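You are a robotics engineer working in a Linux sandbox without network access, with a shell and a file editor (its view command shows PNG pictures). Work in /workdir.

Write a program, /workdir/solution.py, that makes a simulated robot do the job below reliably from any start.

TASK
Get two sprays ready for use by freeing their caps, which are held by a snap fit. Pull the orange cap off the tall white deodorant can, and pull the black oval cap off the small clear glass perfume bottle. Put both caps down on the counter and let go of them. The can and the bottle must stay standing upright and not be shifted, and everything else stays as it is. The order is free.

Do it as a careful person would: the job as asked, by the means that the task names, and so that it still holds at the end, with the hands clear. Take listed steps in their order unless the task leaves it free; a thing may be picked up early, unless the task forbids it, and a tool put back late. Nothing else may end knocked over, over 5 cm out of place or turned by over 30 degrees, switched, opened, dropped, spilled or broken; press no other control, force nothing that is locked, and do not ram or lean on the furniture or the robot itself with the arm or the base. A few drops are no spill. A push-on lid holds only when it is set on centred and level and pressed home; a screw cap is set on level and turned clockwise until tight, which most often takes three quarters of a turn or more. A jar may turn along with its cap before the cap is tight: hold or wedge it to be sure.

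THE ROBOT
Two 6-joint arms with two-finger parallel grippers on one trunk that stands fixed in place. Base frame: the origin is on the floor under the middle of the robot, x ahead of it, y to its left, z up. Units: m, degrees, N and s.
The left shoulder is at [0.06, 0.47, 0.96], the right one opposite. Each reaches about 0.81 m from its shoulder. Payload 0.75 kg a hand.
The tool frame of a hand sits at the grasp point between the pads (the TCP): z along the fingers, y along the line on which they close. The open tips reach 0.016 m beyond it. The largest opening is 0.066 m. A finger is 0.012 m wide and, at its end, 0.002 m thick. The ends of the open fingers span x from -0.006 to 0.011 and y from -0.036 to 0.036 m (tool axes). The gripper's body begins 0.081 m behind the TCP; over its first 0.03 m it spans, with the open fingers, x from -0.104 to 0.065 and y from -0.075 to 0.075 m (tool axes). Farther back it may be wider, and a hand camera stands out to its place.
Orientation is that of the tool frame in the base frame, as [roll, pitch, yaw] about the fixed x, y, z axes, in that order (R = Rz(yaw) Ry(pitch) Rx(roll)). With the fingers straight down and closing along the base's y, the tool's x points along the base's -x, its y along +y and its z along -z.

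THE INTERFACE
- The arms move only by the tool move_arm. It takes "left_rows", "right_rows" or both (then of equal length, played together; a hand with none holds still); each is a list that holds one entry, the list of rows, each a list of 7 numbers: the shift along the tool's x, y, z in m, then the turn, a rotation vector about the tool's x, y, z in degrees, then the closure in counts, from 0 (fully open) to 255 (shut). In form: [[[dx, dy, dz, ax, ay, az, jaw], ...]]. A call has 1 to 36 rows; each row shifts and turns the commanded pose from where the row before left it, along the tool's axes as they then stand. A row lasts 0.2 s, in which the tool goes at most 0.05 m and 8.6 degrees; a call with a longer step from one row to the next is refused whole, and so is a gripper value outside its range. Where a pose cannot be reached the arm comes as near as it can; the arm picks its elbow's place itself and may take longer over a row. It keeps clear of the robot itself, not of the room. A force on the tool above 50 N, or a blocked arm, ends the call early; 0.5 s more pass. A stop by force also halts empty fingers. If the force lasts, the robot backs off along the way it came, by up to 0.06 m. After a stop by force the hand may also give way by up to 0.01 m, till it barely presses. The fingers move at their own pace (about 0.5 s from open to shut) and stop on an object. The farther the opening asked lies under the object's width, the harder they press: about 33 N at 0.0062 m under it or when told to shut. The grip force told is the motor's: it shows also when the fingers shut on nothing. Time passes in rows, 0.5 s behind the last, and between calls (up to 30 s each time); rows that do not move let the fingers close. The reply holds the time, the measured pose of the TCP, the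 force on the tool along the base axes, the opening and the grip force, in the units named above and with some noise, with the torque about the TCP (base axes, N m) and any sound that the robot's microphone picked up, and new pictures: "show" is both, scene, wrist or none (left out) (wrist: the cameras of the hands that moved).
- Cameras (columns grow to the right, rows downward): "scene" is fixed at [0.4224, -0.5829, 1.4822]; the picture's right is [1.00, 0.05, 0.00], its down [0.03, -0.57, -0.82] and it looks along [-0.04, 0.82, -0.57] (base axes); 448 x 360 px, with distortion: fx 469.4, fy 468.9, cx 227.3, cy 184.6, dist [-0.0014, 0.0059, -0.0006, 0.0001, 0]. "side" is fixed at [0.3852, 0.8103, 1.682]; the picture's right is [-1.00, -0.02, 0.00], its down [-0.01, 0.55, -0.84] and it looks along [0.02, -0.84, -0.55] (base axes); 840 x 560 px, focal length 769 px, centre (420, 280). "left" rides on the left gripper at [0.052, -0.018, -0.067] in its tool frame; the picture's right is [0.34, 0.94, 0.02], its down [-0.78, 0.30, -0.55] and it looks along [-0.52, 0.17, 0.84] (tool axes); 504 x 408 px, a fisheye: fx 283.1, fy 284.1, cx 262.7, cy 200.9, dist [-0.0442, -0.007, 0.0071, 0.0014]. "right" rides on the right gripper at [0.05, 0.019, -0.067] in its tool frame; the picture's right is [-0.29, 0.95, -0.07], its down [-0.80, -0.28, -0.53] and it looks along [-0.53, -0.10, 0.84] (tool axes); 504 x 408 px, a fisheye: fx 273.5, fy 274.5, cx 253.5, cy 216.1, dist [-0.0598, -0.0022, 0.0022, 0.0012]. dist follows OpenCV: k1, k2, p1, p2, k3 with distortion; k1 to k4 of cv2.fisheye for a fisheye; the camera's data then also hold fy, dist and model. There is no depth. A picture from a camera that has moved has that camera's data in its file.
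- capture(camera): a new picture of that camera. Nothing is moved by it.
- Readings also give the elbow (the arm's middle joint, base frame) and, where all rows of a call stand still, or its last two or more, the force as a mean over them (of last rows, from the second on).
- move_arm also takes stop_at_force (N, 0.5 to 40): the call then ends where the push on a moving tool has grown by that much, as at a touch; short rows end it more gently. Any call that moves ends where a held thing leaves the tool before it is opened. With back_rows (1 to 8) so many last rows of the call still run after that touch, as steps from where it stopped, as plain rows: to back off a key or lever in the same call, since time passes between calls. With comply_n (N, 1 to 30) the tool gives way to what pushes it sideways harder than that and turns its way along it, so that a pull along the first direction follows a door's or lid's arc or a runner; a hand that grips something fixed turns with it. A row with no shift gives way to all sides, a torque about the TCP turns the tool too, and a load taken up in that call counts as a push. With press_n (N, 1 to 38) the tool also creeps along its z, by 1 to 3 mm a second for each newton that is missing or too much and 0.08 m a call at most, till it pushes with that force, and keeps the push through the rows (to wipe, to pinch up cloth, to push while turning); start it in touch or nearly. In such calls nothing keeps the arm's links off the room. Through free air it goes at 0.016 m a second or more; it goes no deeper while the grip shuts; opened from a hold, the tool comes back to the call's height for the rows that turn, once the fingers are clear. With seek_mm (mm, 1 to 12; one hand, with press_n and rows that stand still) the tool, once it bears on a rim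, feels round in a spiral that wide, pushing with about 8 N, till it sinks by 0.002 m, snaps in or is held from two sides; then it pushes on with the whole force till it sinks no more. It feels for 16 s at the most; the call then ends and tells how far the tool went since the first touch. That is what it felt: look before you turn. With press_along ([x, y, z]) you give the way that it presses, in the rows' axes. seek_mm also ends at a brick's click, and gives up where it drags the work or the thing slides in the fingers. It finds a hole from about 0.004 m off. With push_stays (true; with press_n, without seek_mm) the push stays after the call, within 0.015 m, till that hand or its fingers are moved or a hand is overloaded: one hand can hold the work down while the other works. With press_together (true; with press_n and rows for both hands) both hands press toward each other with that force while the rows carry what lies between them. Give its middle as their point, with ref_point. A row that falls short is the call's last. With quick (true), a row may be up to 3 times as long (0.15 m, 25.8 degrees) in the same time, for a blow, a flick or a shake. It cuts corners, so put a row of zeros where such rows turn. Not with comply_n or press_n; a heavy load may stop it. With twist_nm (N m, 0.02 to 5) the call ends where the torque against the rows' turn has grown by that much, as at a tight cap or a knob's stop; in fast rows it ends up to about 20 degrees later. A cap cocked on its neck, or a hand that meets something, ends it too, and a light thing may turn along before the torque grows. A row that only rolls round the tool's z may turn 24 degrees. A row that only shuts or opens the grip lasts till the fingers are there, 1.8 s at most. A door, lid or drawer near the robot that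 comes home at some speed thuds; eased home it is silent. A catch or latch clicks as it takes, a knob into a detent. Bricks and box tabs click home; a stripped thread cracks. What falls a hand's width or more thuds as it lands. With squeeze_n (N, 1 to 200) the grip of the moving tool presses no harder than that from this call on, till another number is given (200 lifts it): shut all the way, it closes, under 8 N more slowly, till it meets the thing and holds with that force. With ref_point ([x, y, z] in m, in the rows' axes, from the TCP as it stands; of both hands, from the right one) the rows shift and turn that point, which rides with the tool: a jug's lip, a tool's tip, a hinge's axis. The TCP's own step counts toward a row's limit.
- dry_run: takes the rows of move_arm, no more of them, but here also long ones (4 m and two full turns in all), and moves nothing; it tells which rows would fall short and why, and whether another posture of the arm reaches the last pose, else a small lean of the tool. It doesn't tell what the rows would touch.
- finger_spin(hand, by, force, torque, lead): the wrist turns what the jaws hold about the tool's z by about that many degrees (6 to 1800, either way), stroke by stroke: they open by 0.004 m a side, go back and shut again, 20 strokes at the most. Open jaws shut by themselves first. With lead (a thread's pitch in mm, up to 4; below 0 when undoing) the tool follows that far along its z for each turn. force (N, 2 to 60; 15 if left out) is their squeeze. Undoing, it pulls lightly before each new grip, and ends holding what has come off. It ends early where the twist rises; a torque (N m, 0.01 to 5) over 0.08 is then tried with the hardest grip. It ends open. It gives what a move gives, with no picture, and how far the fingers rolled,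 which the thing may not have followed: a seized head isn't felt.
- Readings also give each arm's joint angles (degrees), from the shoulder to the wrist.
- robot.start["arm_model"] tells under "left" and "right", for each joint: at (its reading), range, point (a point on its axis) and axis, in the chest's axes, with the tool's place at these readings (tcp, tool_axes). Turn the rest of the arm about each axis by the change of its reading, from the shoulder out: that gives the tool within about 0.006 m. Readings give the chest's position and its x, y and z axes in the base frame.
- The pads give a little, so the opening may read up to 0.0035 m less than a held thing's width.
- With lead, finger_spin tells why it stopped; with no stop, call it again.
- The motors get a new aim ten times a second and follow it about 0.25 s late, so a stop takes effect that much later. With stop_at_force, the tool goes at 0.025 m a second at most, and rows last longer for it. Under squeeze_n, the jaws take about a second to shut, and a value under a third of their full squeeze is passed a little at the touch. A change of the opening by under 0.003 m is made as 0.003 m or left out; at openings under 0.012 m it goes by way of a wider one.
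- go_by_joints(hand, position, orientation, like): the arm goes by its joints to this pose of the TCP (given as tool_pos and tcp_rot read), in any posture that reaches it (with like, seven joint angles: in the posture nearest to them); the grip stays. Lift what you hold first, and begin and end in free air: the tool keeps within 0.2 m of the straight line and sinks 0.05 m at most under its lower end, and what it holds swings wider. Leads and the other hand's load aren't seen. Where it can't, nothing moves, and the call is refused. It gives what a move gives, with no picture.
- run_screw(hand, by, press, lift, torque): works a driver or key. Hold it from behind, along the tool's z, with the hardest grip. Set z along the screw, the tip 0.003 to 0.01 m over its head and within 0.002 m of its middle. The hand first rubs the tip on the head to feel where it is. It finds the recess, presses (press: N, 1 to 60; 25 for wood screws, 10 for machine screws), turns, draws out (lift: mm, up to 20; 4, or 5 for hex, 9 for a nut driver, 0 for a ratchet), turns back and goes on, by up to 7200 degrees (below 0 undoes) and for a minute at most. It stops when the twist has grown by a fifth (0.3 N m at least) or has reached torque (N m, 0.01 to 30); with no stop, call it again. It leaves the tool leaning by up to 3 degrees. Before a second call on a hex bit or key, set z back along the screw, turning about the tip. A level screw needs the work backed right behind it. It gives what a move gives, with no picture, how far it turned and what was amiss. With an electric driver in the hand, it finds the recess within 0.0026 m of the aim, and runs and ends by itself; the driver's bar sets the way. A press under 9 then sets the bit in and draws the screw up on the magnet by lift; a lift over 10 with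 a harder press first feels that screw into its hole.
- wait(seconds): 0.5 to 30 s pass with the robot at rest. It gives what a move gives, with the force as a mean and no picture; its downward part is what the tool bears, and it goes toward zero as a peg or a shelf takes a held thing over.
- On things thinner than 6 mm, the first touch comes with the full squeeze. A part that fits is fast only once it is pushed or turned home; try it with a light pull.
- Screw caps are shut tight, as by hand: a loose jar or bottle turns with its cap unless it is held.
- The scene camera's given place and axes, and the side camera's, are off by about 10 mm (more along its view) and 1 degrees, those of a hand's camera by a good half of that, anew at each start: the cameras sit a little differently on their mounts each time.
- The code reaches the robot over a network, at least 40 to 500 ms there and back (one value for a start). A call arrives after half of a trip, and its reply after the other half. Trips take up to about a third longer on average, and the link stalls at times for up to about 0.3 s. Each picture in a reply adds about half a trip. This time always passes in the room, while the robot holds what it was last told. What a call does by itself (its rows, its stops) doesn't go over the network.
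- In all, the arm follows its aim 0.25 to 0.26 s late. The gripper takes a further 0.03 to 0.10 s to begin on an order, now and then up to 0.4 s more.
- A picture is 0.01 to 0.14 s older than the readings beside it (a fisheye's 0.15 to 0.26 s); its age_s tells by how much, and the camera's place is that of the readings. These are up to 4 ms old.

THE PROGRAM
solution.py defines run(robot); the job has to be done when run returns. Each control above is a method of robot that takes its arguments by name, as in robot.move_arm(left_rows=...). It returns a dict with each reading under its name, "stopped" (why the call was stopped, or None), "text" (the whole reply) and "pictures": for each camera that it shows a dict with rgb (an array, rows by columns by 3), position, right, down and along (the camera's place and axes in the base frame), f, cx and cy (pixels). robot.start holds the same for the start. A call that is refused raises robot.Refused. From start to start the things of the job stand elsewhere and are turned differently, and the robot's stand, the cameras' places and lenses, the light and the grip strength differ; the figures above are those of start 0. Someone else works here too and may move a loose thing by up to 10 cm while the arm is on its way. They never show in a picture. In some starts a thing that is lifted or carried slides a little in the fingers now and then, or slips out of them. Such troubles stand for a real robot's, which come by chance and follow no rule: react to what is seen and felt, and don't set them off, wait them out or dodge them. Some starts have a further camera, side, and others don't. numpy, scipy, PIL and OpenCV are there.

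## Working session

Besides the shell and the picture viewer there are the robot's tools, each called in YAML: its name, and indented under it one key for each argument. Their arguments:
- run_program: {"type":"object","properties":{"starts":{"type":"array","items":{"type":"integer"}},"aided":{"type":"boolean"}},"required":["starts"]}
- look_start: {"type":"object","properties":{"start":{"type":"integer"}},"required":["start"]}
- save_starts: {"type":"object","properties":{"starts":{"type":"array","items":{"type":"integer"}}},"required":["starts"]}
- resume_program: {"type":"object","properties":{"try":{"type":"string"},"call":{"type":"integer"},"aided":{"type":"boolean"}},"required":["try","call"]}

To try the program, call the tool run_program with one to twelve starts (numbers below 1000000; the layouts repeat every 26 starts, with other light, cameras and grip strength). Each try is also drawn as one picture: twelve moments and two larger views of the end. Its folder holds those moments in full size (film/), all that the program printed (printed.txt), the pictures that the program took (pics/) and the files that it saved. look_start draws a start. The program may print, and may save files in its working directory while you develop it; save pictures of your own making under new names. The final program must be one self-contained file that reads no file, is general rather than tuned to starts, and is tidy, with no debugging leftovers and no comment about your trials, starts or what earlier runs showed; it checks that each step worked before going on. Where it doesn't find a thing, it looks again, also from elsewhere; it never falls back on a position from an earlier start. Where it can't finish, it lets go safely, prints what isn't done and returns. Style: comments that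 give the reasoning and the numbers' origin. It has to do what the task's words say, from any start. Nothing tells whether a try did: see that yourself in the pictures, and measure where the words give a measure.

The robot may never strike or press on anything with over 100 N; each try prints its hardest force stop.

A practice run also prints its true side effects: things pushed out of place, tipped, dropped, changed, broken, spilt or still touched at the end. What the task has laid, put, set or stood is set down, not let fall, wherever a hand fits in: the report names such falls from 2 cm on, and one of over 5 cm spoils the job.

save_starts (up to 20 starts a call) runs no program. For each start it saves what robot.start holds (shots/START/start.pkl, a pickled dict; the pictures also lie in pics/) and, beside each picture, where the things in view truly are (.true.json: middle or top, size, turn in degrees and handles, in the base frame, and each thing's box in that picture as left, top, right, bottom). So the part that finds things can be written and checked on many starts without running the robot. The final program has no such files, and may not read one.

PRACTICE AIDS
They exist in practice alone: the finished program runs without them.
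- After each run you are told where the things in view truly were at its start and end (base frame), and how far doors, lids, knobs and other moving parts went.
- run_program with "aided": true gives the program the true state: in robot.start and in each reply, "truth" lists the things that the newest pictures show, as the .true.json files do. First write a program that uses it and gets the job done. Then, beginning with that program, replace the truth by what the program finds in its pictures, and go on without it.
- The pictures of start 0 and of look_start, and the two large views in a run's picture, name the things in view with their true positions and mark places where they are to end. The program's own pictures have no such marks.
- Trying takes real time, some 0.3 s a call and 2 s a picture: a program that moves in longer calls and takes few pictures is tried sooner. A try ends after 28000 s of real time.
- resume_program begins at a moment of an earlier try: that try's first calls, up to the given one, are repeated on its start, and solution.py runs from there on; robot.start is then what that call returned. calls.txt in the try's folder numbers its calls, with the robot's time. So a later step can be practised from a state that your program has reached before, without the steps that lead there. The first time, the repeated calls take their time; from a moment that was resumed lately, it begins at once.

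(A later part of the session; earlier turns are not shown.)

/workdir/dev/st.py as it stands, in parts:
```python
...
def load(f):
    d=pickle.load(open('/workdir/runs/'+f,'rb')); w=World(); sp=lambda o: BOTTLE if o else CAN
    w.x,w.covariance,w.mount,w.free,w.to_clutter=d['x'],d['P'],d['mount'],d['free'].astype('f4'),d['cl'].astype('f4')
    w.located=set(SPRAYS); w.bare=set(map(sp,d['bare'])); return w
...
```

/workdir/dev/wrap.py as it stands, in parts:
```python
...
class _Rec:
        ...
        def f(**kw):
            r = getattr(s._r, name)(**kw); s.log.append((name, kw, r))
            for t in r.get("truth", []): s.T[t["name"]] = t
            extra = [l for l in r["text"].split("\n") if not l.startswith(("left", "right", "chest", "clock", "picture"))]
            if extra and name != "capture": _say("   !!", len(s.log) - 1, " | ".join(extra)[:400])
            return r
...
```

run_program:
  starts: [3016,3017,3018,3019,3020,3021,3022,3023,3024,3025,3026,3027]

```text
start 3016: the program ran to its end; ended at 273 s after 131 calls; force stops 0; side effects: none; picture: runs/051_start3016/film.png
truly, at the start (base frame, m): deodorant can middle [0.528, -0.005, 0.957], turned -147.0 degrees; small perfume bottle middle [0.504, -0.119, 0.894], turned -80.0 degrees; deodorant cap middle [0.528, -0.005, 1.06], turned -147.0 degrees; black perfume cap middle [0.504, -0.119, 0.941], turned -80.0 degrees
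truly, at the end (base frame, m): deodorant can middle [0.527, -0.005, 0.957], turned -147.0 degrees; small perfume bottle middle [0.505, -0.12, 0.894], turned -80.0 degrees; deodorant cap middle [0.428, -0.174, 0.88], turned -147.0 degrees; small perfume button middle [0.505, -0.12, 0.932], slid to -0.0 (shut 0.0, open 0.003); deodorant button middle [0.527, -0.005, 1.06], slid to -0.0 (shut 0.0, open 0.003); black perfume cap middle [0.432, -0.056, 0.872], turned -110.0 degrees
truly, parts that move: mirror light button slides from 0 (shut) to 3 (open) mm: -0 at the start, -0 to -0 on the way, -0 at the end; left vanity cupboard door turns from 0 (shut) to 108 (open) degrees: 0 at the start, 0 to 0 on the way, 0 at the end; top vanity drawer slides from 0 (shut) to 575 (open) mm: 0 at the start, 0 to 0 on the way, 0 at the end; small perfume button slides from 0 (shut) to 3 (open) mm: -0 at the start, -0 to -0 on the way, -0 at the end; toothbrush button slides from 0 (shut) to 2 (open) mm: -0 at the start, -0 to -0 on the way, -0 at the end; deodorant button slides from 0 (shut) to 3 (open) mm: -0 at the start, -0 to -0 on the way, -0 at the end

start 3017: the program ran to its end; ended at 257 s after 135 calls; force stops 0; side effects: none; picture: runs/051_start3017/film.png
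truly, at the start (base frame, m): deodorant can middle [0.396, 0.055, 0.959], turned 173.0 degrees; small perfume bottle middle [0.435, -0.217, 0.895], turned -90.0 degrees; deodorant cap middle [0.396, 0.055, 1.061], turned 173.0 degrees; black perfume cap middle [0.435, -0.217, 0.942], turned -90.0 degrees; hairbrush middle [0.582, -0.129, 0.884], turned -118.0 degrees; yellow sponge middle [0.591, -0.361, 0.877]
truly, at the end (base frame, m): deodorant can middle [0.397, 0.057, 0.959], turned 173.0 degrees; small perfume bottle middle [0.436, -0.218, 0.895], turned -90.0 degrees; deodorant button middle [0.397, 0.057, 1.062], slid to -0.0 (shut 0.0, open 0.003); small perfume button middle [0.436, -0.218, 0.934], slid to -0.0 (shut 0.0, open 0.003); black perfume cap middle [0.394, -0.154, 0.873], turned -127.0 degrees; hairbrush middle [0.582, -0.129, 0.884], turned -118.0 degrees; yellow sponge middle [0.591, -0.361, 0.877]
truly, parts that move: toothbrush button slides from 0 (shut) to 2 (open) mm: -0 at the start, -0 to -0 on the way, -0 at the end; left vanity cupboard door turns from 0 (shut) to 108 (open) degrees: 0 at the start, 0 to 0 on the way, 0 at the end; mirror light button slides from 0 (shut) to 3 (open) mm: -0 at the start, -0 to -0 on the way, -0 at the end; top vanity drawer slides from 0 (shut) to 575 (open) mm: 0 at the start, 0 to 0 on the way, 0 at the end; small perfume button slides from 0 (shut) to 3 (open) mm: -0 at the start, -0 to -0 on the way, -0 at the end; second vanity drawer slides from 0 (shut) to 575 (open) mm: 0 at the start, 0 to 0 on the way, 0 at the end; deodorant button slides from 0 (shut) to 3 (open) mm: -0 at the start, -0 to -0 on the way, -0 at the end

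start 3018: the program ran to its end; ended at 249 s after 134 calls; force stops 0; side effects: none; picture: runs/051_start3018/film.png
truly, at the start (base frame, m): deodorant can middle [0.368, 0.006, 0.953], turned -83.0 degrees; small perfume bottle middle [0.463, -0.147, 0.89], turned -86.0 degrees; deodorant cap middle [0.368, 0.006, 1.055], turned -83.0 degrees; black perfume cap middle [0.463, -0.147, 0.937], turned -86.0 degrees
truly, at the end (base frame, m): deodorant can middle [0.366, 0.01, 0.953], turned -83.0 degrees; small perfume bottle middle [0.464, -0.145, 0.89], turned -86.0 degrees; deodorant button middle [0.366, 0.01, 1.056], slid to -0.0 (shut 0.0, open 0.003); small perfume button middle [0.464, -0.145, 0.928], slid to -0.0 (shut 0.0, open 0.003); deodorant cap middle [0.398, -0.225, 0.876], turned -108.0 degrees; black perfume cap middle [0.499, -0.245, 0.881], turned -87.0 degrees; yellow sponge middle [0.616, -0.307, 0.872]
truly, parts that move: top vanity drawer slides from 0 (shut) to 575 (open) mm: 0 at the start, 0 to 0 on the way, 0 at the end; dryer switch slides from 0 (shut) to 16 (open) mm: -0 at the start, -0 to -0 on the way, -0 at the end; left vanity cupboard door turns from 0 (shut) to 108 (open) degrees: 0 at the start, 0 to 0 on the way, 0 at the end; mirror light button slides from 0 (shut) to 3 (open) mm: -0 at the start, -0 to -0 on the way, -0 at the end; make-up mirror head turns from 0 (shut) to 45 (open) degrees: 0 at the start, 0 to 0 on the way, 0 at the end; small perfume button slides from 0 (shut) to 3 (open) mm: -0 at the start, -0 to -0 on the way, -0 at the end; deodorant button slides from 0 (shut) to 3 (open) mm: -0 at the start, -0 to -0 on the way, -0 at the end

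start 3019: the program ran to its end; ended at 278 s after 134 calls; force stops 0; side effects: none; picture: runs/051_start3019/film.png
truly, at the start (base frame, m): deodorant can middle [0.588, 0.136, 0.956], turned -55.0 degrees; small perfume bottle middle [0.526, -0.128, 0.893], turned -87.0 degrees; black perfume cap middle [0.526, -0.128, 0.94], turned -87.0 degrees; deodorant cap middle [0.588, 0.136, 1.059], turned -55.0 degrees
truly, at the end (base frame, m): deodorant can middle [0.589, 0.135, 0.957], turned -55.0 degrees; small perfume bottle middle [0.527, -0.128, 0.893], turned -87.0 degrees; deodorant button middle [0.589, 0.135, 1.06], slid to -0.0 (shut 0.0, open 0.003); deodorant cap middle [0.423, 0.11, 0.879], turned -57.0 degrees; black perfume cap middle [0.466, -0.042, 0.871], turned -171.0 degrees
truly, parts that move: toothbrush button slides from 0 (shut) to 2 (open) mm: -0 at the start, -0 to -0 on the way, -0 at the end; top vanity drawer slides from 0 (shut) to 575 (open) mm: 0 at the start, 0 to 0 on the way, 0 at the end; mirror light button slides from 0 (shut) to 3 (open) mm: -0 at the start, -0 to -0 on the way, -0 at the end; left vanity cupboard door turns from 0 (shut) to 108 (open) degrees: 0 at the start, 0 to 0 on the way, 0 at the end; small perfume button slides from 0 (shut) to 3 (open) mm: -0 at the start, -0 to -0 on the way, -0 at the end; dryer switch slides from 0 (shut) to 16 (open) mm: -0 at the start, -0 to -0 on the way, -0 at the end; second vanity drawer slides from 0 (shut) to 575 (open) mm: 0 at the start, 0 to 0 on the way, 0 at the end; deodorant button slides from 0 (shut) to 3 (open) mm: -0 at the start, -0 to -0 on the way, -0 at the end

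start 3020: the program ran to its end; ended at 259 s after 130 calls; force stops 0; side effects: none; picture: runs/051_start3020/film.png
truly, at the start (base frame, m): deodorant can middle [0.396, 0.1, 0.95], turned 1.0 degrees; small perfume bottle middle [0.467, -0.119, 0.887], turned -77.0 degrees; deodorant cap middle [0.396, 0.1, 1.052], turned 1.0 degrees; black perfume cap middle [0.467, -0.119, 0.934], turned -77.0 degrees
truly, at the end (base frame, m): deodorant can middle [0.396, 0.1, 0.95], turned 1.0 degrees; small perfume bottle middle [0.469, -0.12, 0.887], turned -76.0 degrees; deodorant button middle [0.396, 0.1, 1.053], slid to -0.0 (shut 0.0, open 0.003); small perfume button middle [0.469, -0.12, 0.925], slid to -0.0 (shut 0.0, open 0.003); deodorant cap middle [0.429, -0.208, 0.873], turned -11.0 degrees
truly, parts that move: left vanity cupboard door turns from 0 (shut) to 108 (open) degrees: 0 at the start, 0 to 0 on the way, 0 at the end; dryer switch slides from 0 (shut) to 16 (open) mm: -0 at the start, -0 to -0 on the way, -0 at the end; small perfume button slides from 0 (shut) to 3 (open) mm: -0 at the start, -0 to -0 on the way, -0 at the end; top vanity drawer slides from 0 (shut) to 575 (open) mm: 0 at the start, 0 to 0 on the way, 0 at the end; second vanity drawer slides from 0 (shut) to 575 (open) mm: 0 at the start, 0 to 0 on the way, 0 at the end; deodorant button slides from 0 (shut) to 3 (open) mm: -0 at the start, -0 to -0 on the way, -0 at the end

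start 3021: the program ran to its end; ended at 308 s after 145 calls; force stops 1, the hardest at 50 N; side effects: none; picture: runs/051_start3021/film.png
truly, at the start (base frame, m): deodorant can middle [0.456, 0.146, 0.958], turned 153.0 degrees; small perfume bottle middle [0.466, -0.186, 0.894], turned -103.0 degrees; deodorant cap middle [0.456, 0.146, 1.06], turned 153.0 degrees; black perfume cap middle [0.466, -0.186, 0.941], turned -103.0 degrees; hairbrush middle [0.641, -0.172, 0.883], turned -57.0 degrees
truly, at the end (base frame, m): deodorant can middle [0.455, 0.146, 0.958], turned 153.0 degrees; small perfume bottle middle [0.466, -0.186, 0.894], turned -103.0 degrees; deodorant button middle [0.455, 0.146, 1.061], slid to -0.0 (shut 0.0, open 0.003); small perfume button middle [0.466, -0.186, 0.933], slid to -0.0 (shut 0.0, open 0.003); black perfume cap middle [0.461, -0.094, 0.872], turned -156.0 degrees; deodorant cap middle [0.499, 0.277, 0.881], turned 153.0 degrees; nail brush middle [0.632, 0.147, 0.88], turned -96.0 degrees
truly, parts that move: top vanity drawer slides from 0 (shut) to 575 (open) mm: 0 at the start, 0 to 0 on the way, 0 at the end; left vanity cupboard door turns from 0 (shut) to 108 (open) degrees: 0 at the start, 0 to 0 on the way, 0 at the end; small perfume button slides from 0 (shut) to 3 (open) mm: -0 at the start, -0 to -0 on the way, -0 at the end; second vanity drawer slides from 0 (shut) to 575 (open) mm: 0 at the start, 0 to 0 on the way, 0 at the end; dryer switch slides from 0 (shut) to 16 (open) mm: -0 at the start, -0 to -0 on the way, -0 at the end; deodorant button slides from 0 (shut) to 3 (open) mm: -0 at the start, -0 to -0 on the way, -0 at the end

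start 3022: the program ran to its end; ended at 364 s after 144 calls; force stops 0; side effects: none; picture: runs/051_start3022/film.png
truly, at the start (base frame, m): deodorant can middle [0.347, 0.103, 0.949], turned 171.0 degrees; small perfume bottle middle [0.48, -0.094, 0.886], turned -91.0 degrees; deodorant cap middle [0.347, 0.103, 1.052], turned 171.0 degrees; black perfume cap middle [0.48, -0.094, 0.933], turned -91.0 degrees; hairbrush middle [0.603, 0.033, 0.875], turned -126.0 degrees
truly, at the end (base frame, m): deodorant can middle [0.346, 0.105, 0.95], turned 171.0 degrees; small perfume bottle middle [0.483, -0.097, 0.886], turned -92.0 degrees; deodorant button middle [0.346, 0.105, 1.053], slid to -0.0 (shut 0.0, open 0.003); deodorant cap middle [0.447, -0.187, 0.872], turned 157.0 degrees; small perfume button middle [0.483, -0.097, 0.924], slid to -0.0 (shut 0.0, open 0.003); nail brush middle [0.573, 0.3, 0.872], turned -103.0 degrees
truly, parts that move: mirror light button slides from 0 (shut) to 3 (open) mm: -0 at the start, -0 to -0 on the way, -0 at the end; left vanity cupboard door turns from 0 (shut) to 108 (open) degrees: 0 at the start, 0 to 0 on the way, 0 at the end; top vanity drawer slides from 0 (shut) to 575 (open) mm: 0 at the start, 0 to 0 on the way, 0 at the end; toothbrush button slides from 0 (shut) to 2 (open) mm: -0 at the start, -0 to -0 on the way, -0 at the end; second vanity drawer slides from 0 (shut) to 575 (open) mm: 0 at the start, 0 to 0 on the way, 0 at the end; small perfume button slides from 0 (shut) to 3 (open) mm: -0 at the start, -0 to -0 on the way, -0 at the end; deodorant button slides from 0 (shut) to 3 (open) mm: -0 at the start, -0 to -0 on the way, -0 at the end
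Not done: the cap of the perfume bottle is off, but not seen on the counter.

start 3023: the program ran to its end; ended at 243 s after 124 calls; force stops 0; side effects: none; picture: runs/051_start3023/film.png
truly, at the start (base frame, m): deodorant can middle [0.349, 0.05, 0.945], turned -149.0 degrees; small perfume bottle middle [0.461, -0.136, 0.882], turned -92.0 degrees; deodorant cap middle [0.349, 0.05, 1.047], turned -149.0 degrees; black perfume cap middle [0.461, -0.136, 0.929], turned -92.0 degrees
truly, at the end (base frame, m): deodorant can middle [0.348, 0.05, 0.945], turned -149.0 degrees; small perfume bottle middle [0.466, -0.136, 0.882], turned -91.0 degrees; deodorant button middle [0.348, 0.05, 1.048], slid to -0.0 (shut 0.0, open 0.003); small perfume button middle [0.466, -0.136, 0.92], slid to -0.0 (shut 0.0, open 0.003); black perfume cap middle [0.471, -0.328, 0.873], turned -127.0 degrees; deodorant cap middle [0.459, 0.148, 0.868], turned -149.0 degrees
truly, parts that move: toothbrush button slides from 0 (shut) to 2 (open) mm: -0 at the start, -0 to -0 on the way, -0 at the end; top vanity drawer slides from 0 (shut) to 575 (open) mm: 0 at the start, 0 to 0 on the way, 0 at the end; left vanity cupboard door turns from 0 (shut) to 108 (open) degrees: 0 at the start, 0 to 0 on the way, 0 at the end; small perfume button slides from 0 (shut) to 3 (open) mm: -0 at the start, -0 to -0 on the way, -0 at the end; second vanity drawer slides from 0 (shut) to 575 (open) mm: 0 at the start, 0 to 0 on the way, 0 at the end; deodorant button slides from 0 (shut) to 3 (open) mm: -0 at the start, -0 to -0 on the way, -0 at the end

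start 3024: the program ran to its end; ended at 272 s after 138 calls; force stops 0; side effects: none; picture: runs/051_start3024/film.png
truly, at the start (base frame, m): deodorant can middle [0.389, -0.003, 0.964], turned 67.0 degrees; small perfume bottle middle [0.458, -0.192, 0.9], turned -97.0 degrees; deodorant cap middle [0.389, -0.003, 1.066], turned 67.0 degrees; black perfume cap middle [0.458, -0.192, 0.947], turned -97.0 degrees; hairbrush middle [0.615, -0.128, 0.889], turned -38.0 degrees
truly, at the end (base frame, m): deodorant can middle [0.389, -0.003, 0.964], turned 67.0 degrees; small perfume bottle middle [0.459, -0.194, 0.9], turned -97.0 degrees; deodorant button middle [0.389, -0.003, 1.067], slid to -0.0 (shut 0.0, open 0.003); small perfume button middle [0.459, -0.194, 0.939], slid to -0.0 (shut 0.0, open 0.003); black perfume cap middle [0.36, -0.176, 0.892], turned -106.0 degrees; deodorant cap middle [0.43, 0.146, 0.887], turned 78.0 degrees; nail brush middle [0.622, 0.09, 0.886], turned -92.0 degrees; hairbrush middle [0.615, -0.128, 0.889], turned -38.0 degrees
truly, parts that move: toothbrush button slides from 0 (shut) to 2 (open) mm: -0 at the start, -0 to -0 on the way, -0 at the end; left vanity cupboard door turns from 0 (shut) to 108 (open) degrees: 0 at the start, 0 to 0 on the way, 0 at the end; top vanity drawer slides from 0 (shut) to 575 (open) mm: 0 at the start, 0 to 0 on the way, 0 at the end; small perfume button slides from 0 (shut) to 3 (open) mm: -0 at the start, -0 to -0 on the way, -0 at the end; second vanity drawer slides from 0 (shut) to 575 (open) mm: 0 at the start, 0 to 0 on the way, 0 at the end; dryer switch slides from 0 (shut) to 16 (open) mm: -0 at the start, -0 to -0 on the way, -0 at the end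; third vanity drawer slides from 0 (shut) to 575 (open) mm: 0 at the start, 0 to 0 on the way, 0 at the end; deodorant button slides from 0 (shut) to 3 (open) mm: -0 at the start, -0 to -0 on the way, -0 at the end

start 3025: the program ran to its end; ended at 282 s after 126 calls; force stops 0; side effects: none; picture: runs/051_start3025/film.png
truly, at the start (base frame, m): deodorant can middle [0.373, 0.188, 0.955], turned -163.0 degrees; small perfume bottle middle [0.44, -0.059, 0.892], turned -77.0 degrees; deodorant cap middle [0.373, 0.188, 1.057], turned -163.0 degrees; black perfume cap middle [0.44, -0.059, 0.939], turned -77.0 degrees; nail brush middle [0.586, 0.236, 0.877], turned -128.0 degrees; hairbrush middle [0.619, 0.031, 0.88], turned -95.0 degrees
truly, at the end (base frame, m): deodorant can middle [0.373, 0.19, 0.955], turned -162.0 degrees; small perfume bottle middle [0.442, -0.06, 0.892], turned -77.0 degrees; deodorant button middle [0.373, 0.19, 1.058], slid to -0.0 (shut 0.0, open 0.003); small perfume button middle [0.442, -0.06, 0.93], slid to -0.0 (shut 0.0, open 0.003); deodorant cap middle [0.504, 0.311, 0.878], turned -162.0 degrees; nail brush middle [0.586, 0.236, 0.877], turned -128.0 degrees; black perfume cap middle [0.377, 0.007, 0.883], turned -55.0 degrees; yellow sponge middle [0.605, -0.246, 0.874]
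truly, parts that move: toothbrush button slides from 0 (shut) to 2 (open) mm: -0 at the start, -0 to -0 on the way, -0 at the end; left vanity cupboard door turns from 0 (shut) to 108 (open) degrees: 0 at the start, 0 to 0 on the way, 0 at the end; top vanity drawer slides from 0 (shut) to 575 (open) mm: 0 at the start, 0 to 0 on the way, 0 at the end; small perfume button slides from 0 (shut) to 3 (open) mm: -0 at the start, -0 to -0 on the way, -0 at the end; second vanity drawer slides from 0 (shut) to 575 (open) mm: 0 at the start, 0 to 0 on the way, 0 at the end; third vanity drawer slides from 0 (shut) to 575 (open) mm: 0 at the start, 0 to 0 on the way, 0 at the end; deodorant button slides from 0 (shut) to 3 (open) mm: -0 at the start, -0 to -0 on the way, -0 at the end

start 3026: the program ran to its end; ended at 256 s after 125 calls; force stops 0; side effects: none; picture: runs/051_start3026/film.png
truly, at the start (base frame, m): deodorant can middle [0.477, -0.009, 0.955], turned 6.0 degrees; small perfume bottle middle [0.437, -0.124, 0.892], turned -108.0 degrees; deodorant cap middle [0.477, -0.009, 1.057], turned 6.0 degrees; black perfume cap middle [0.437, -0.124, 0.939], turned -108.0 degrees; hairbrush middle [0.576, -0.127, 0.881], turned -88.0 degrees; nail brush middle [0.604, 0.209, 0.878], turned -123.0 degrees
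truly, at the end (base frame, m): deodorant can middle [0.477, -0.009, 0.955], turned 6.0 degrees; small perfume bottle middle [0.436, -0.125, 0.892], turned -108.0 degrees; black perfume cap middle [0.409, -0.258, 0.883], turned -96.0 degrees; small perfume button middle [0.436, -0.125, 0.93], slid to -0.0 (shut 0.0, open 0.003); deodorant cap middle [0.382, 0.031, 0.878], turned 6.0 degrees; yellow sponge middle [0.584, -0.321, 0.874]; nail brush middle [0.604, 0.209, 0.878], turned -123.0 degrees; hairbrush middle [0.576, -0.127, 0.881], turned -88.0 degrees
truly, parts that move: toothbrush button slides from 0 (shut) to 2 (open) mm: -0 at the start, -0 to -0 on the way, -0 at the end; left vanity cupboard door turns from 0 (shut) to 108 (open) degrees: 0 at the start, 0 to 0 on the way, 0 at the end; top vanity drawer slides from 0 (shut) to 575 (open) mm: 0 at the start, 0 to 0 on the way, 0 at the end; mirror light button slides from 0 (shut) to 3 (open) mm: -0 at the start, -0 to -0 on the way, -0 at the end; small perfume button slides from 0 (shut) to 3 (open) mm: -0 at the start, -0 to -0 on the way, -0 at the end; dryer switch slides from 0 (shut) to 16 (open) mm: -0 at the start, -0 to -0 on the way, -0 at the end; second vanity drawer slides from 0 (shut) to 575 (open) mm: 0 at the start, 0 to 0 on the way, 0 at the end

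start 3027: the program ran to its end; ended at 285 s after 136 calls; force stops 0; side effects: none; picture: runs/051_start3027/film.png
truly, at the start (base frame, m): deodorant can middle [0.54, 0.008, 0.957], turned 76.0 degrees; small perfume bottle middle [0.461, -0.129, 0.894], turned -75.0 degrees; black perfume cap middle [0.461, -0.129, 0.941], turned -75.0 degrees; deodorant cap middle [0.54, 0.008, 1.059], turned 76.0 degrees
truly, at the end (base frame, m): deodorant can middle [0.54, 0.009, 0.957], turned 76.0 degrees; small perfume bottle middle [0.463, -0.13, 0.894], turned -75.0 degrees; deodorant button middle [0.54, 0.009, 1.06], slid to -0.0 (shut 0.0, open 0.003); small perfume button middle [0.463, -0.13, 0.932], slid to -0.0 (shut 0.0, open 0.003); black perfume cap middle [0.432, 0.007, 0.885], turned -74.0 degrees; deodorant cap middle [0.525, -0.224, 0.88], turned 76.0 degrees; nail brush middle [0.626, 0.193, 0.88], turned -76.0 degrees; hairbrush middle [0.625, -0.017, 0.883], turned -91.0 degrees
truly, parts that move: mirror light button slides from 0 (shut) to 3 (open) mm: -0 at the start, -0 to -0 on the way, -0 at the end; left vanity cupboard door turns from 0 (shut) to 108 (open) degrees: 0 at the start, 0 to 0 on the way, 0 at the end; toothbrush button slides from 0 (shut) to 2 (open) mm: -0 at the start, -0 to -0 on the way, -0 at the end; top vanity drawer slides from 0 (shut) to 575 (open) mm: 0 at the start, 0 to 0 on the way, 0 at the end; small perfume button slides from 0 (shut) to 3 (open) mm: -0 at the start, -0 to -0 on the way, -0 at the end; dryer switch slides from 0 (shut) to 16 (open) mm: -0 at the start, -0 to -0 on the way, -0 at the end; deodorant button slides from 0 (shut) to 3 (open) mm: -0 at the start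, -0 to -0 on the way, -0 at the end
```

```bash
cd /workdir; grep -v "cap deod\|cap perf" runs/051_start3022/dbg.txt | cut -c1-190 | head -70; grep -H "loose\|put" runs/051_start30{17,20}/dbg.txt | cut -c1-200; grep -H "stopped" runs/051*/dbg.txt | cut -c1-200
```

```text
#12 survey [('perfume bottle', array([480.2, -99.5, 855.6]), 89), ('deodorant can', array([348.1,  99.2, 855.6]), 0)] mount [0.95, 0.98] off [ 0.8 -0.3 -0.3 -4.6 -1.2  1.1 -0.4 -0.   0.  -0.
plan perfume bottle hold right head 0 pitch 38 h 0.027 short 0.004 so 0 w 23.0 | pull left head 179 pitch 24 h 0.085 short 0.004 so 0 w 17.5 gaps 38 31 12 11s
#33 opening right 0.037 0.037
#34 slid right [-1.3 -0.  -1.9]
#35 settle right 0.39 [0.  1.2 0.5] [ 0.2 -0.4  0.3] q [  27.8   33.7   90.3   67.7   46.9 -101.8] [-1.1, -0.1, -6.8]
#37 took right head 0 pitch 38 h 0.027 short 0.004 so 0 w 23.0 0.0216 31.6 []
#38 opening left 0.0315 0.032
#41 opening left 0.0315 0.032
#42 slid left [ 0.9  0.5 -1.9]
#44 settle left 0.52 [ 0.1 -0.8  0.8] [-0.1 -0.1 -0. ] q [-42.7  57.1  42.4 -61.9  53.3  81.4] [17.5, -17.8, -5.2]
#47 took left head 179 pitch 24 h 0.085 short 0.004 so 0 w 17.5 0.0168 29.0 []
   !! 48 heard: pop
PULLED perf left r 0.70 pitch 24 ff 9 pop grip 29.5 open 0.0168 0.0168 holder drift [ 1.1 -1.7  0. ]
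    pull 48 l [ 2.  -3.1 11.5] F[ 27. -24.  -3.] 0.0168 r [ 1.2 -1.4  0. ] F[7. 5. 7.] 0.0216
    pull 49 l [ 2.2 -3.3 11.8] F[-14.  12.  -0.] 0.0168 r [ 1.1 -1.7  0. ] F[11.  4.  8.] 0.0216
#58 opening left 0.0218 0.0219
#59 opening left 0.0418 0.0419
#60 put [500.   90.  890.1] [964.3 897.8 890.6 887.5 884.3 881.4 880.  880.  876.2 874.5] []
#63 settle right 0.49 [ 0.3 -2.  -0. ] [ 0.3 -0.7  0.3] q [  27.5   33.3   90.5   68.1   46.8 -102.8] [-1.1, 1.3, 0.8]
#64 opening right 0.037 0.0366
loose perfume bottle 2 False [500.   90.  890.1]
loose perfume bottle 6 False [500.   90.  890.1]
loose perfume bottle 8 False [500.   90.  890.1]
loose perfume bottle 12 False [500.   90.  890.1]
loose perfume bottle 14 False [500.   90.  890.1]
loose perfume bottle 18 False [500.   90.  890.1]
#95 survey [('perfume bottle', array([479.3, -99. , 856.1]), 87), ('deodorant can', array([347.3,  99. , 856.1]), 0)] mount [0.95, 0.98] off [ 0.9 -0.3 -0.2 -4.8 -1.3  1.3 -0.2 -0.1  0.  -0.
plan deodorant can hold left head -132 pitch 18 h 0.07 short 0.006 so 0 w 46.0 | pull right head 63 pitch 44 h 0.192 short 0.009 so 0 w 37.0 gaps 37 57 57 6s
#109 sight FAILED deodorant can ['left']
#110 opening left 0.06 0.0598
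#111 slid left [0.8 1.1 0.1]
#111 settle left 0.44 [0.8 1.1 0.1] [-0.1 -0.1 -0.1] q [-29.5  38.9  85.1 -61.7  93.7 125.3] [4.5, -0.8, 4.8]
#113 took left head -134 pitch 18 h 0.07 short 0.006 so 0 w 46.0 0.0446 30.8 []
#114 opening right 0.051 0.0506
#115 opening right 0.051 0.0506
#116 slid right [-1.6  1.7  2.6]
#117 settle right 0.97 [-0.9  0.5 -0.6] [-0.1  0.3  0.2] q [63.5 27.7 63.2  0.9 42.8  2.7] [-3.3, -3.3, 0.6]
#120 took right head 63 pitch 44 h 0.192 short 0.009 so 0 w 37.0 0.0361 30.6 []
   !! 121 heard: pop
PULLED deod right r 0.65 pitch 44 ff 9 pop grip 30.9 open 0.0361 0.0361 holder drift [0.  0.2 0. ]
    pull 121 l [0.  0.2 0. ] F[-2. -1.  8.] 0.0446 r [1.  2.1 8.5] F[-1. -2. -9.] 0.0361
    pull 122 l [0.  0.2 0. ] F[-2. -2.  7.] 0.0446 r [1.  2.3 9. ] F[ 6. 11.  4.] 0.0361
#133 opening right 0.0411 0.0412
#134 opening right 0.0611 0.0603
#135 put [ 440.  -195.   876.8] [888.6 885.9 883.2 880.2 876.5 873.  873.  872.9 872.8 872.8] []
#138 settle left 0.21 [-0.1  1.  -0. ] [ 0.2 -0.  -0.2] q [-29.5  39.   85.  -61.4  93.9 125.2] [-4.2, 1.1, -1.8]
#139 opening left 0.06 0.0598
loose deodorant can 2 True [ 444.3 -194.   865.1]
#144 survey [('perfume bottle', array([479.4, -98.9, 856.1]), 87), ('deodorant can', array([347.5,  99.2, 856.1]), 0)] mount [0.95, 0.98] off [ 0.9 -0.4 -0.2 -4.8 -1.3  1.3 -0.2 -0.   0.  -0
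max force read (36, 48) cpu 35
runs/051_start3017/dbg.txt:#65 put [ 380.  -135.   899.4] [915.6 912.4 909.8 907.3 902.3 901.1 901.1 901.1 894.6 894.6] []
runs/051_start3017/dbg.txt:loose perfume bottle 2 True [ 394.3 -150.3  874.1]
runs/051_start3017/dbg.txt:loose perfume bottle 6 True [ 394.5 -150.5  874.2]
runs/051_start3017/dbg.txt:#126 put [515.  -15.  886.1] [899.9 892.8 889.  885.8 883.4 878.1 877.  877.2 876.8 876.9] []
runs/051_start3017/dbg.txt:loose deodorant can 2 True [520.  -13.8 874.7]
runs/051_start3020/dbg.txt:#60 put [575.   60.  887.9] [906.5 903.1 900.7 897.8 894.3 891.9 890.5 890.5 890.6 890.6] []
runs/051_start3020/dbg.txt:loose perfume bottle 2 True [582.1  55.5 863.3]
runs/051_start3020/dbg.txt:loose perfume bottle 6 True [584.6  55.2 863.2]
runs/051_start3020/dbg.txt:#121 put [ 425.  -210.   874.6] [894.  891.  888.1 885.2 882.2 879.9 877.3 877.4 877.2 877.2] []
runs/051_start3020/dbg.txt:loose deodorant can 2 True [ 441.5 -203.1  863.4]
runs/051_start3021/dbg.txt:   !! 53 stops so far: 1, the hardest at 50 N | stopped in row 2 (left hand): the force on the tool passed its limit at 50 N (the readings are from after the stop); the comm
```

View /workdir/runs/051_start3022/film.png

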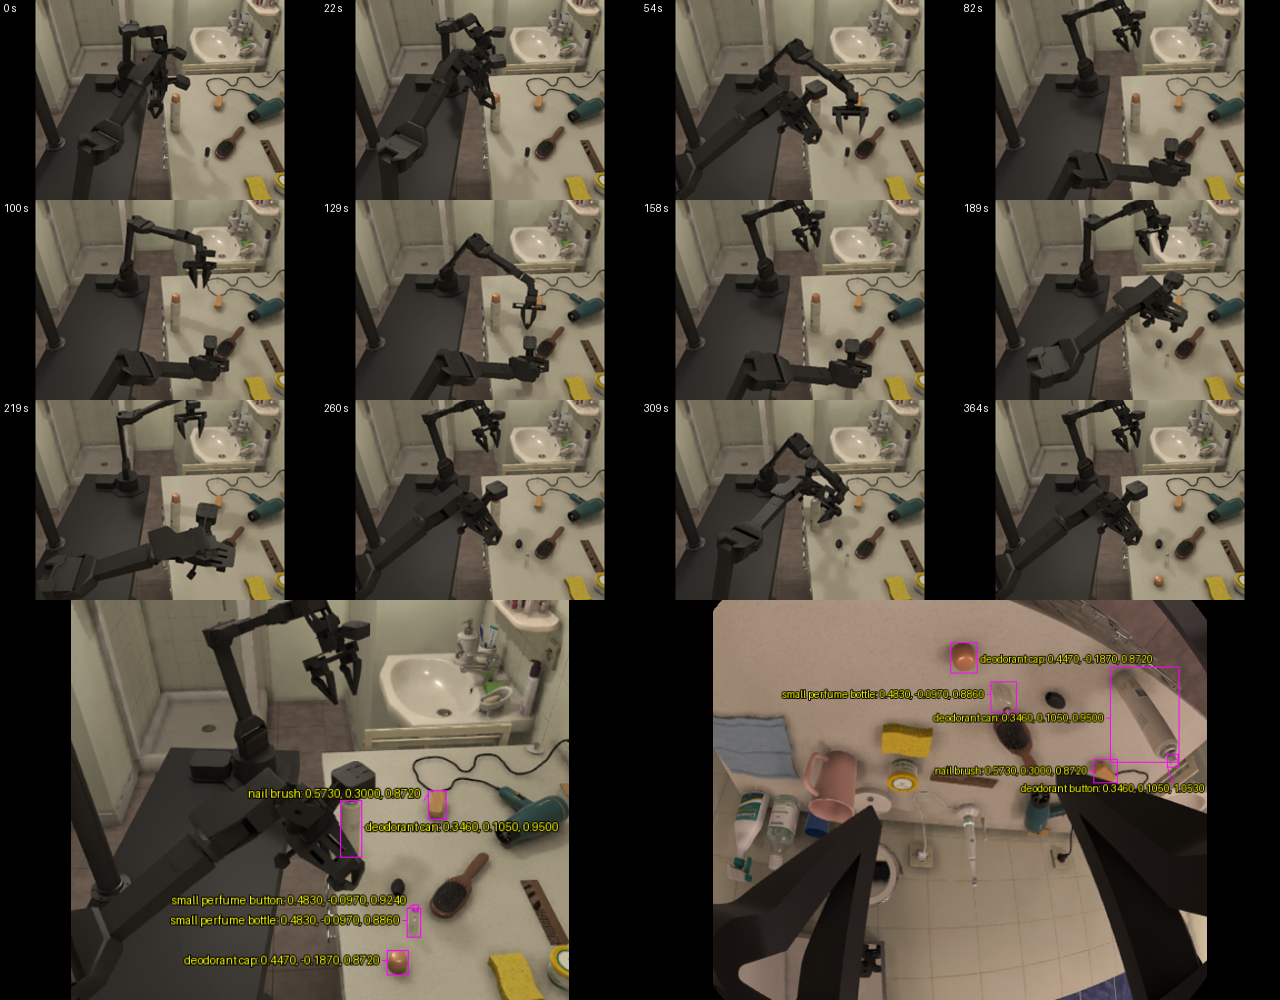

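```bash
cd /workdir; cat dev/puts.py; python3 dev/puts.py '051*'; python3 - <<'E'
import pickle,numpy as np
L=pickle.load(open('/workdir/runs/051_start3022/log.pkl','rb'))
for k in range(46,62):
    n,kw,r=L[k]
    print(k,n,r.get('clock'),r.get('left_tool_pos'),r.get('left_tcp_rot'),r.get('left_force'),r.get('left_opening'),r.get('left_grip_force'),r.get('heard'))
E
ls runs/051_start3022/film runs/051_start3022/pics | tr '\n' ' '
```

```text
import pickle,glob,re,sys,numpy as np
np.set_printoptions(precision=1,suppress=True,linewidth=200)
for d in sorted(sum([glob.glob('/workdir/runs/'+p) for p in sys.argv[1:]],[])):
    L=pickle.load(open(d+'/log.pkl','rb'))
    for m in re.finditer(r'#(\d+) opening (\w+) ([\d.]+) .*\n(?:   !!.*\n)*#\d+ opening .*\n(?:   !!.*\n)*#(\d+) put',open(d+'/dbg.txt').read()):
        n,h=int(m[1]),m[2]; k=n-1
        while len(L[k][1][h+'_rows'][0])==3 and np.linalg.norm(L[k][1][h+'_rows'][0][0][:3])>.002: k-=1
        z=np.array([L[i][2][h+'_tool_pos'][2] for i in range(k,n+2)])*1e3
        print(d[-8:],h[0],m[3],'rows',len(L[k][1][h+'_rows'][0]),z[:-2]-z[0]+20,z[-2:]-z[0]+20,[round(L[i][2][h+'_force'][2]) for i in range(k,n+1)])
tart3016 l 0.0282 rows 20 [20.  12.5  7.7  4.7  3.   0.5  0.6] [0.9 0.4] [6, 6, 4, 6, 6, 6, 7, 1]
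tart3016 r 0.042 rows 2 [20.  11.7  8.8  6.1  3.5  0.1 -1.6 -1.6] [-1.6 -1.8] [4, 5, 4, 5, 4, 6, 7, 8, -2]
tart3017 l 0.0232 rows 14 [20.  10.8  7.8  4.6  2.  -0.5 -5.5 -6.7 -6.7 -6.7] [-13.2 -13.2] [6, 6, 6, 6, 6, 6, 5, 6, 7, 8, 6]
tart3017 r 0.0422 rows 20 [20.  12.9  9.1  5.9  3.5 -1.8 -2.9 -2.7] [-3.1 -3. ] [6, 6, 6, 6, 6, 7, 6, 6, -2]
tart3018 r 0.0219 rows 13 [20.  12.5  9.1  5.6  3.6  0.1 -2.2 -2.3] [-2.2 -2.1] [7, 6, 6, 7, 6, 5, 9, 13, 1]
tart3018 r 0.0406 rows 25 [20.  11.2  8.3  4.6  2.  -1.2 -1.5 -1.3] [-1.3 -1.3] [8, 9, 7, 7, 7, 8, 12, 18, -1]
tart3019 l 0.0211 rows 22 [20.  10.8  9.3  6.   2.5  0.4  0.1] [-3.8 -5.8] [5, 4, 6, 5, 6, 6, 6, 7]
tart3019 r 0.0385 rows 34 [20.  11.   7.3  5.1  3.7  1.9  1.8] [-5.7 -5.1] [5, 6, 5, 6, 6, 7, 7, 3]
tart3020 l 0.0243 rows 18 [20.  12.3  8.9  6.5  3.6  0.1 -2.3 -3.7 -3.7] [-3.6 -3.6] [6, 5, 6, 5, 5, 5, 6, 7, 7, 1]
tart3020 r 0.043 rows 5 [20.  11.9  8.9  6.   3.1  0.1 -2.2 -4.8 -4.7] [-4.9 -4.9] [5, 6, 6, 7, 6, 7, 7, 5, 11, 7]
tart3021 l 0.0222 rows 27 [ 20.   11.1   6.6   4.    2.7   0.1  -3.1  -6.4  -9.2 -13.4 -17.1 -19.5 -19.5 -19.4] [-28.8 -28.9] [5, 4, 5, 5, 6, 5, 6, 6, 5, 4, 5, 5, 8, 8, 3]
tart3021 l 0.0421 rows 20 [20.  12.6  9.9  7.2  4.5  1.   0.7] [-2.3 -3.6] [6, 6, 6, 6, 6, 6, 13, 5]
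tart3022 l 0.0218 rows 17 [20.  12.8  9.7  6.5  3.6  2.2  2.2] [-1.6 -3.3] [5, 6, 6, 6, 6, 8, 10, 6]
tart3022 r 0.0411 rows 33 [20.  12.3  9.6  6.9  3.9  0.2 -3.3 -3.3 -3.4] [-3.5 -3.5] [4, 4, 3, 4, 4, 4, 2, 6, 9, 7]
tart3023 r 0.0219 rows 17 [20.  12.   8.6  4.2  2.7 -1.3 -3.4 -6.8 -6.7 -6.9] [-13.6 -13.6] [7, 6, 6, 5, 6, 6, 6, 7, 10, 14, 4]
tart3023 l 0.0429 rows 21 [20.  12.1  9.5  6.   2.7  0.  -2.6 -2.7] [-2.7 -2.7] [6, 6, 6, 6, 5, 4, 6, 10, 9]
tart3024 l 0.0291 rows 13 [20.  12.7  9.5  6.8  4.1  1.2 -0.8 -0.8] [ 0.  -0.2] [5, 6, 5, 5, 6, 6, 6, 7, 2]
tart3024 l 0.0421 rows 21 [20.  12.   8.9  6.5  3.1  0.3 -1.3 -1.2] [-3.7 -3.7] [6, 5, 6, 5, 5, 6, 8, 10, 7]
tart3025 l 0.0219 rows 16 [20.  11.3  7.7  5.5  1.7 -1.7 -4.2 -4.2 -4.6] [-10.7 -10.7] [6, 7, 8, 6, 7, 6, 7, 9, 12, 5]
tart3025 l 0.0424 rows 22 [20.  13.4 10.   7.4  4.1  0.8  0.3] [-2.8 -2.9] [8, 7, 7, 6, 8, 6, 11, 7]
tart3026 r 0.0221 rows 14 [20.  12.7 10.4  6.4  4.4  1.2 -1.8 -2. ] [-5.8 -6.4] [6, 6, 7, 6, 7, 6, 7, 10, 7]
tart3026 r 0.0407 rows 19 [20.  11.6  9.4  6.   3.8  1.2  1.1] [-2.  -1.7] [6, 6, 6, 6, 7, 5, 7, 4]
tart3027 l 0.0223 rows 19 [20.  11.9  8.2  5.8  2.  -0.3 -3.5 -3.5 -3.6] [-10.1 -10.7] [2, 3, 4, 3, 4, 4, 3, 4, 5, 3]
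tart3027 r 0.041 rows 29 [20.  12.5  9.2  3.5  1.6 -0.1 -2.  -1.9] [-4.6 -4.1] [4, 5, 5, 2, 5, 6, 6, 7, 9]
46 move_arm 115.3 [0.4687, -0.0973, 0.9277] [178.3, 61.5, 82.2] [18.1, -14.1, 0.4] 0.0173 7.7 None
47 move_arm 117.1 [0.4687, -0.0974, 0.9278] [178.2, 61.5, 82.1] [-8.6, 5.5, -1.9] 0.0168 29.0 None
48 move_arm 118.8 [0.4707, -0.1005, 0.9393] [177.4, 63.0, 81.6] [27.0, -23.8, -3.2] 0.0168 29.5 pop
49 move_arm 120.4 [0.4709, -0.1007, 0.9396] [176.8, 63.0, 81.0] [-14.3, 11.7, -0.5] 0.0168 29.6 None
50 move_arm 122.6 [0.4711, -0.1011, 0.9643] [172.0, 64.0, 76.4] [0.7, -2.5, -7.0] 0.0168 29.5 None
51 move_arm 127.5 [0.4926, 0.0952, 0.8978] [-179.5, 31.3, 84.0] [2.6, -1.6, 4.9] 0.0168 29.3 None
52 move_arm 129.2 [0.4925, 0.0956, 0.8906] [-179.6, 31.3, 83.9] [4.9, -3.3, 5.9] 0.0168 28.9 None
53 move_arm 130.8 [0.4927, 0.0958, 0.8875] [-179.6, 31.2, 84.0] [5.3, -4.2, 6.3] 0.0168 29.0 None
54 move_arm 132.4 [0.4925, 0.0949, 0.8843] [-179.5, 31.7, 83.8] [2.9, -4.0, 5.7] 0.0168 29.0 None
55 move_arm 134.1 [0.492, 0.0951, 0.8814] [-179.4, 31.7, 83.8] [5.5, -3.3, 6.4] 0.0168 29.1 None
56 move_arm 135.8 [0.4921, 0.0949, 0.88] [-179.4, 31.8, 83.8] [5.7, -3.4, 7.7] 0.0168 29.5 None
57 move_arm 137.5 [0.4927, 0.0945, 0.88] [-179.3, 32.2, 84.1] [8.4, -3.7, 10.5] 0.0168 29.6 None
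58 move_arm 139.5 [0.493, 0.0951, 0.8762] [-179.4, 31.9, 84.1] [5.4, -2.5, 6.5] 0.0219 0.1 None
59 move_arm 141.6 [0.4931, 0.096, 0.8745] [-179.4, 31.6, 84.0] [-3.5, 2.7, 4.2] 0.0419 0.1 None
60 move_arm 144.2 [0.4961, 0.1123, 0.9305] [-179.8, 31.1, 84.3] [-4.0, 0.3, -9.7] 0.0419 0.1 None
61 move_arm 149.7 [0.3307, 0.2704, 1.2112] [-180.0, 28.4, 144.9] [9.4, -4.7, 7.5] 0.0419 0.1 None
runs/051_start3022/film: 00_0s.png 01_22s.png 02_54s.png 03_82s.png 04_100s.png 05_129s.png 06_158s.png 07_189s.png 08_219s.png 09_260s.png 10_309s.png 11_364s.png  runs/051_start3022/pics: 000_left.json 000_left.png 000_right.json 000_right.png 000_scene.json 000_scene.png 000_side.json 000_side.png 007_left.json 007_left.png 008_right.json 008_right.png 012_scene.json 012_scene.png 013_right.json 013_right.png 014_left.json 014_left.png 015_side.json 015_side.png 020_left.json 020_left.png 021_right.json 021_right.png 023_left.json 023_left.png 024_right.json 024_right.png 027_left.json 027_left.png 030_left.json 030_left.png 035_left.json 035_left.png 037_right.json 037_right.png 039_right.json 039_right.png 042_right.json 042_right.png 053_left.json 053_left.png 089_left.json 089_left.png 090_right.json 090_right.png 094_scene.json 094_scene.png 095_right.json 095_right.png 096_left.json 096_left.png 097_side.json 097_side.png 101_left.json 101_left.png 102_right.json 102_right.png 106_scene.json 106_scene.png 107_right.json 107_right.png 108_left.json 108_left.png 109_side.json 109_side.png 113_left.json 113_left.png 114_right.json 114_right.png 118_scene.json 118_scene.png 119_right.json 119_right.png 120_left.json 120_left.png 121_side.json 121_side.png 125_right.json 125_right.png 127_right.json 127_right.png 132_left.json 132_left.png 133_right.json 133_right.png 135_left.json 135_left.png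 137_left.json 137_left.png 176_left.json 176_left.png 177_right.json 177_right.png 
```

```bash
cd /workdir; cat > dev/rolls.py <<'E'
import pickle,glob,re,sys,numpy as np
from scipy.spatial.transform import Rotation as R
rows=[]
for d in sorted(sum([glob.glob('/workdir/runs/'+p) for p in sys.argv[1:]],[])):
    t=open(d+'/dbg.txt').read()
    g=re.search(r'took (\w+) head (\S+) pitch (\S+) h 0.0(79|85) short (\S+) so \d w ([123]\d\.\d)',t)
    if not g: continue
    m=re.search(r'#(\d+) put \[([^\]]*)\]',t[g.end():]); l=re.findall(r'loose perf\S* \S+ \d+ (\w+) \[([^\]]*)\]',t)
    if not m or not l: continue
    L=pickle.load(open(d+'/log.pkl','rb')); h=g[1]
    A=R.from_euler('xyz',L[int(m[1])][2][h+'_tcp_rot'],degrees=True).as_matrix()
    head=np.arctan2(-A[0,1],A[1,1]); f=np.array([np.cos(head),np.sin(head)])
    pitch=np.degrees(np.arctan2(-A[2,2],A[:2,2]@f))
    p=np.array(m[2].split(),float); q=np.array(l[-1][1].split(),float); e=(q-p)[:2]
    rows.append((pitch-float(g[3]),f"{d[-13:]} {h[0]} w {g[6]} pitch {g[3]:>3} lean {pitch-float(g[3]):4.0f} head {np.degrees(head):5.0f} spot {p[0]:.0f} {p[1]:.0f} fwd {e@f:4.0f} side {e@[-f[1],f[0]]:4.0f} {l[-1][0]}"))
for r in sorted(rows): print(r[1])
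E
python3 dev/rolls.py '04[5-8]*' '051*'
```

```text
051_start3023 r w 17.5 pitch  68 lean   -4 head    51 spot 470 -330 fwd   -0 side   -8 True
051_start3026 r w 20.0 pitch  60 lean   -3 head    97 spot 410 -255 fwd  -10 side    1 True
048_start2116 r w 19.0 pitch  60 lean   -3 head    91 spot 440 -240 fwd   -6 side   -3 True
045_start2091 l w 18.5 pitch  40 lean   -2 head   -58 spot 425 -30 fwd    8 side    2 True
046_start2098 r w 18.2 pitch  52 lean   -2 head    93 spot 545 -180 fwd   -2 side   -6 True
048_start2117 l w 18.3 pitch  40 lean   -2 head   -57 spot 425 -30 fwd    3 side    2 True
051_start3020 l w 20.6 pitch  44 lean   -2 head   -49 spot 575 60 fwd   10 side    4 True
045_start2095 l w 29.1 pitch  40 lean   -1 head   -11 spot 350 -60 fwd   -3 side   -0 True
046_start2104 r w 19.4 pitch  60 lean   -1 head    94 spot 485 -225 fwd   -6 side   -3 True
051_start3025 l w 17.5 pitch  60 lean   -1 head   -49 spot 380 15 fwd    3 side   -2 True
047_start2110 l w 20.4 pitch  44 lean   -1 head   -49 spot 575 60 fwd    7 side    3 True
047_start2115 l w 17.5 pitch  60 lean   -1 head   -49 spot 380 15 fwd   -0 side    2 True
046_start2102 l w 21.7 pitch  40 lean   -1 head   -55 spot 365 -135 fwd   -3 side   -0 True
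045_start2092 l w 17.5 pitch  48 lean    1 head   -82 spot 500 -30 fwd    4 side    4 True
051_start3027 l w 18.5 pitch  36 lean    1 head   -56 spot 425 15 fwd    4 side    0 True
046_start2103 r w 19.1 pitch  60 lean    2 head    89 spot 545 -210 fwd   -8 side   -5 True
051_start3018 r w 17.5 pitch  72 lean    2 head    93 spot 500 -240 fwd   -6 side   -6 True
047_start2127 l w 17.8 pitch  36 lean    3 head   -55 spot 440 -60 fwd    5 side    1 True
046_start2101 l w 17.9 pitch  36 lean    3 head   -56 spot 425 -60 fwd   -1 side    1 True
046_start2105 l w 27.6 pitch  28 lean   11 head    -8 spot 425 -30 fwd   -6 side   -1 True
048_start2113 l w 17.6 pitch  24 lean   14 head   -94 spot 500 -45 fwd   -2 side    5 True
051_start3017 l w 20.3 pitch  20 lean   16 head   -65 spot 380 -135 fwd   20 side    7 True
051_start3024 l w 26.0 pitch  24 lean   17 head   -54 spot 365 -180 fwd   -8 side   -3 True
048_start2114 l w 26.1 pitch  24 lean   17 head   -54 spot 365 -180 fwd   -9 side    5 True
046_start2119 l w 17.6 pitch  16 lean   23 head   -38 spot 605 15 fwd   25 side    7 True
048_start2145 l w 17.7 pitch  16 lean   23 head   -39 spot 590 15 fwd    8 side   13 True
046_start2096 l w 22.1 pitch  12 lean   28 head   -53 spot 440 -135 fwd   27 side   -7 True
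048_start2107 l w 20.3 pitch  20 lean   29 head   -68 spot 335 -120 fwd    4 side   10 True
051_start3021 l w 20.3 pitch   8 lean   29 head   -68 spot 440 -90 fwd   17 side   15 True
045_start2093 l w 17.7 pitch  16 lean   29 head   -86 spot 530 195 fwd   16 side   15 True
048_start2108 l w 17.5 pitch  24 lean   29 head   -85 spot 560 90 fwd   63 side   40 True
048_start2122 l w 21.9 pitch  12 lean   29 head   -53 spot 440 -135 fwd   13 side   10 True
048_start2082 l w 17.5 pitch  24 lean   29 head   -85 spot 575 90 fwd   50 side   19 True
051_start3016 l w 25.2 pitch  16 lean   31 head   -32 spot 425 -60 fwd    4 side    6 True
048_start2106 l w 25.6 pitch  20 lean   31 head   -30 spot 425 -60 fwd   -4 side   -4 True
047_start2106 l w 25.6 pitch  20 lean   32 head   -31 spot 425 -105 fwd    1 side   -1 True
045_start2096 l w 22.9 pitch   8 lean   33 head   -49 spot 440 -135 fwd   25 side   -9 True
048_start2109 l w 17.9 pitch  16 lean   33 head   -80 spot 485 -30 fwd   11 side    9 True
046_start2100 l w 26.9 pitch   4 lean   34 head   -26 spot 365 -135 fwd   24 side    6 True
051_start3022 l w 17.5 pitch  24 lean   35 head   -96 spot 500 90 fwd    0 side    0 False
045_start2094 l w 17.5 pitch  16 lean   44 head   -70 spot 440 -75 fwd    3 side   11 True
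046_start2099 l w 18.4 pitch  16 lean   45 head   -62 spot 365 -90 fwd    0 side   13 True
045_start2097 l w 19.5 pitch   8 lean   45 head   -53 spot 470 -90 fwd   19 side   42 True
048_start2099 l w 18.5 pitch  16 lean   45 head   -62 spot 365 -90 fwd    5 side    7 True
047_start2111 l w 25.2 pitch  16 lean   46 head   -65 spot 440 -75 fwd    6 side   13 True
051_start3019 l w 17.9 pitch  16 lean   49 head   -65 spot 470 -45 fwd    2 side    3 True
047_start2112 l w 17.5 pitch  20 lean   65 head   -91 spot 515 120 fwd    5 side  -28 True
```

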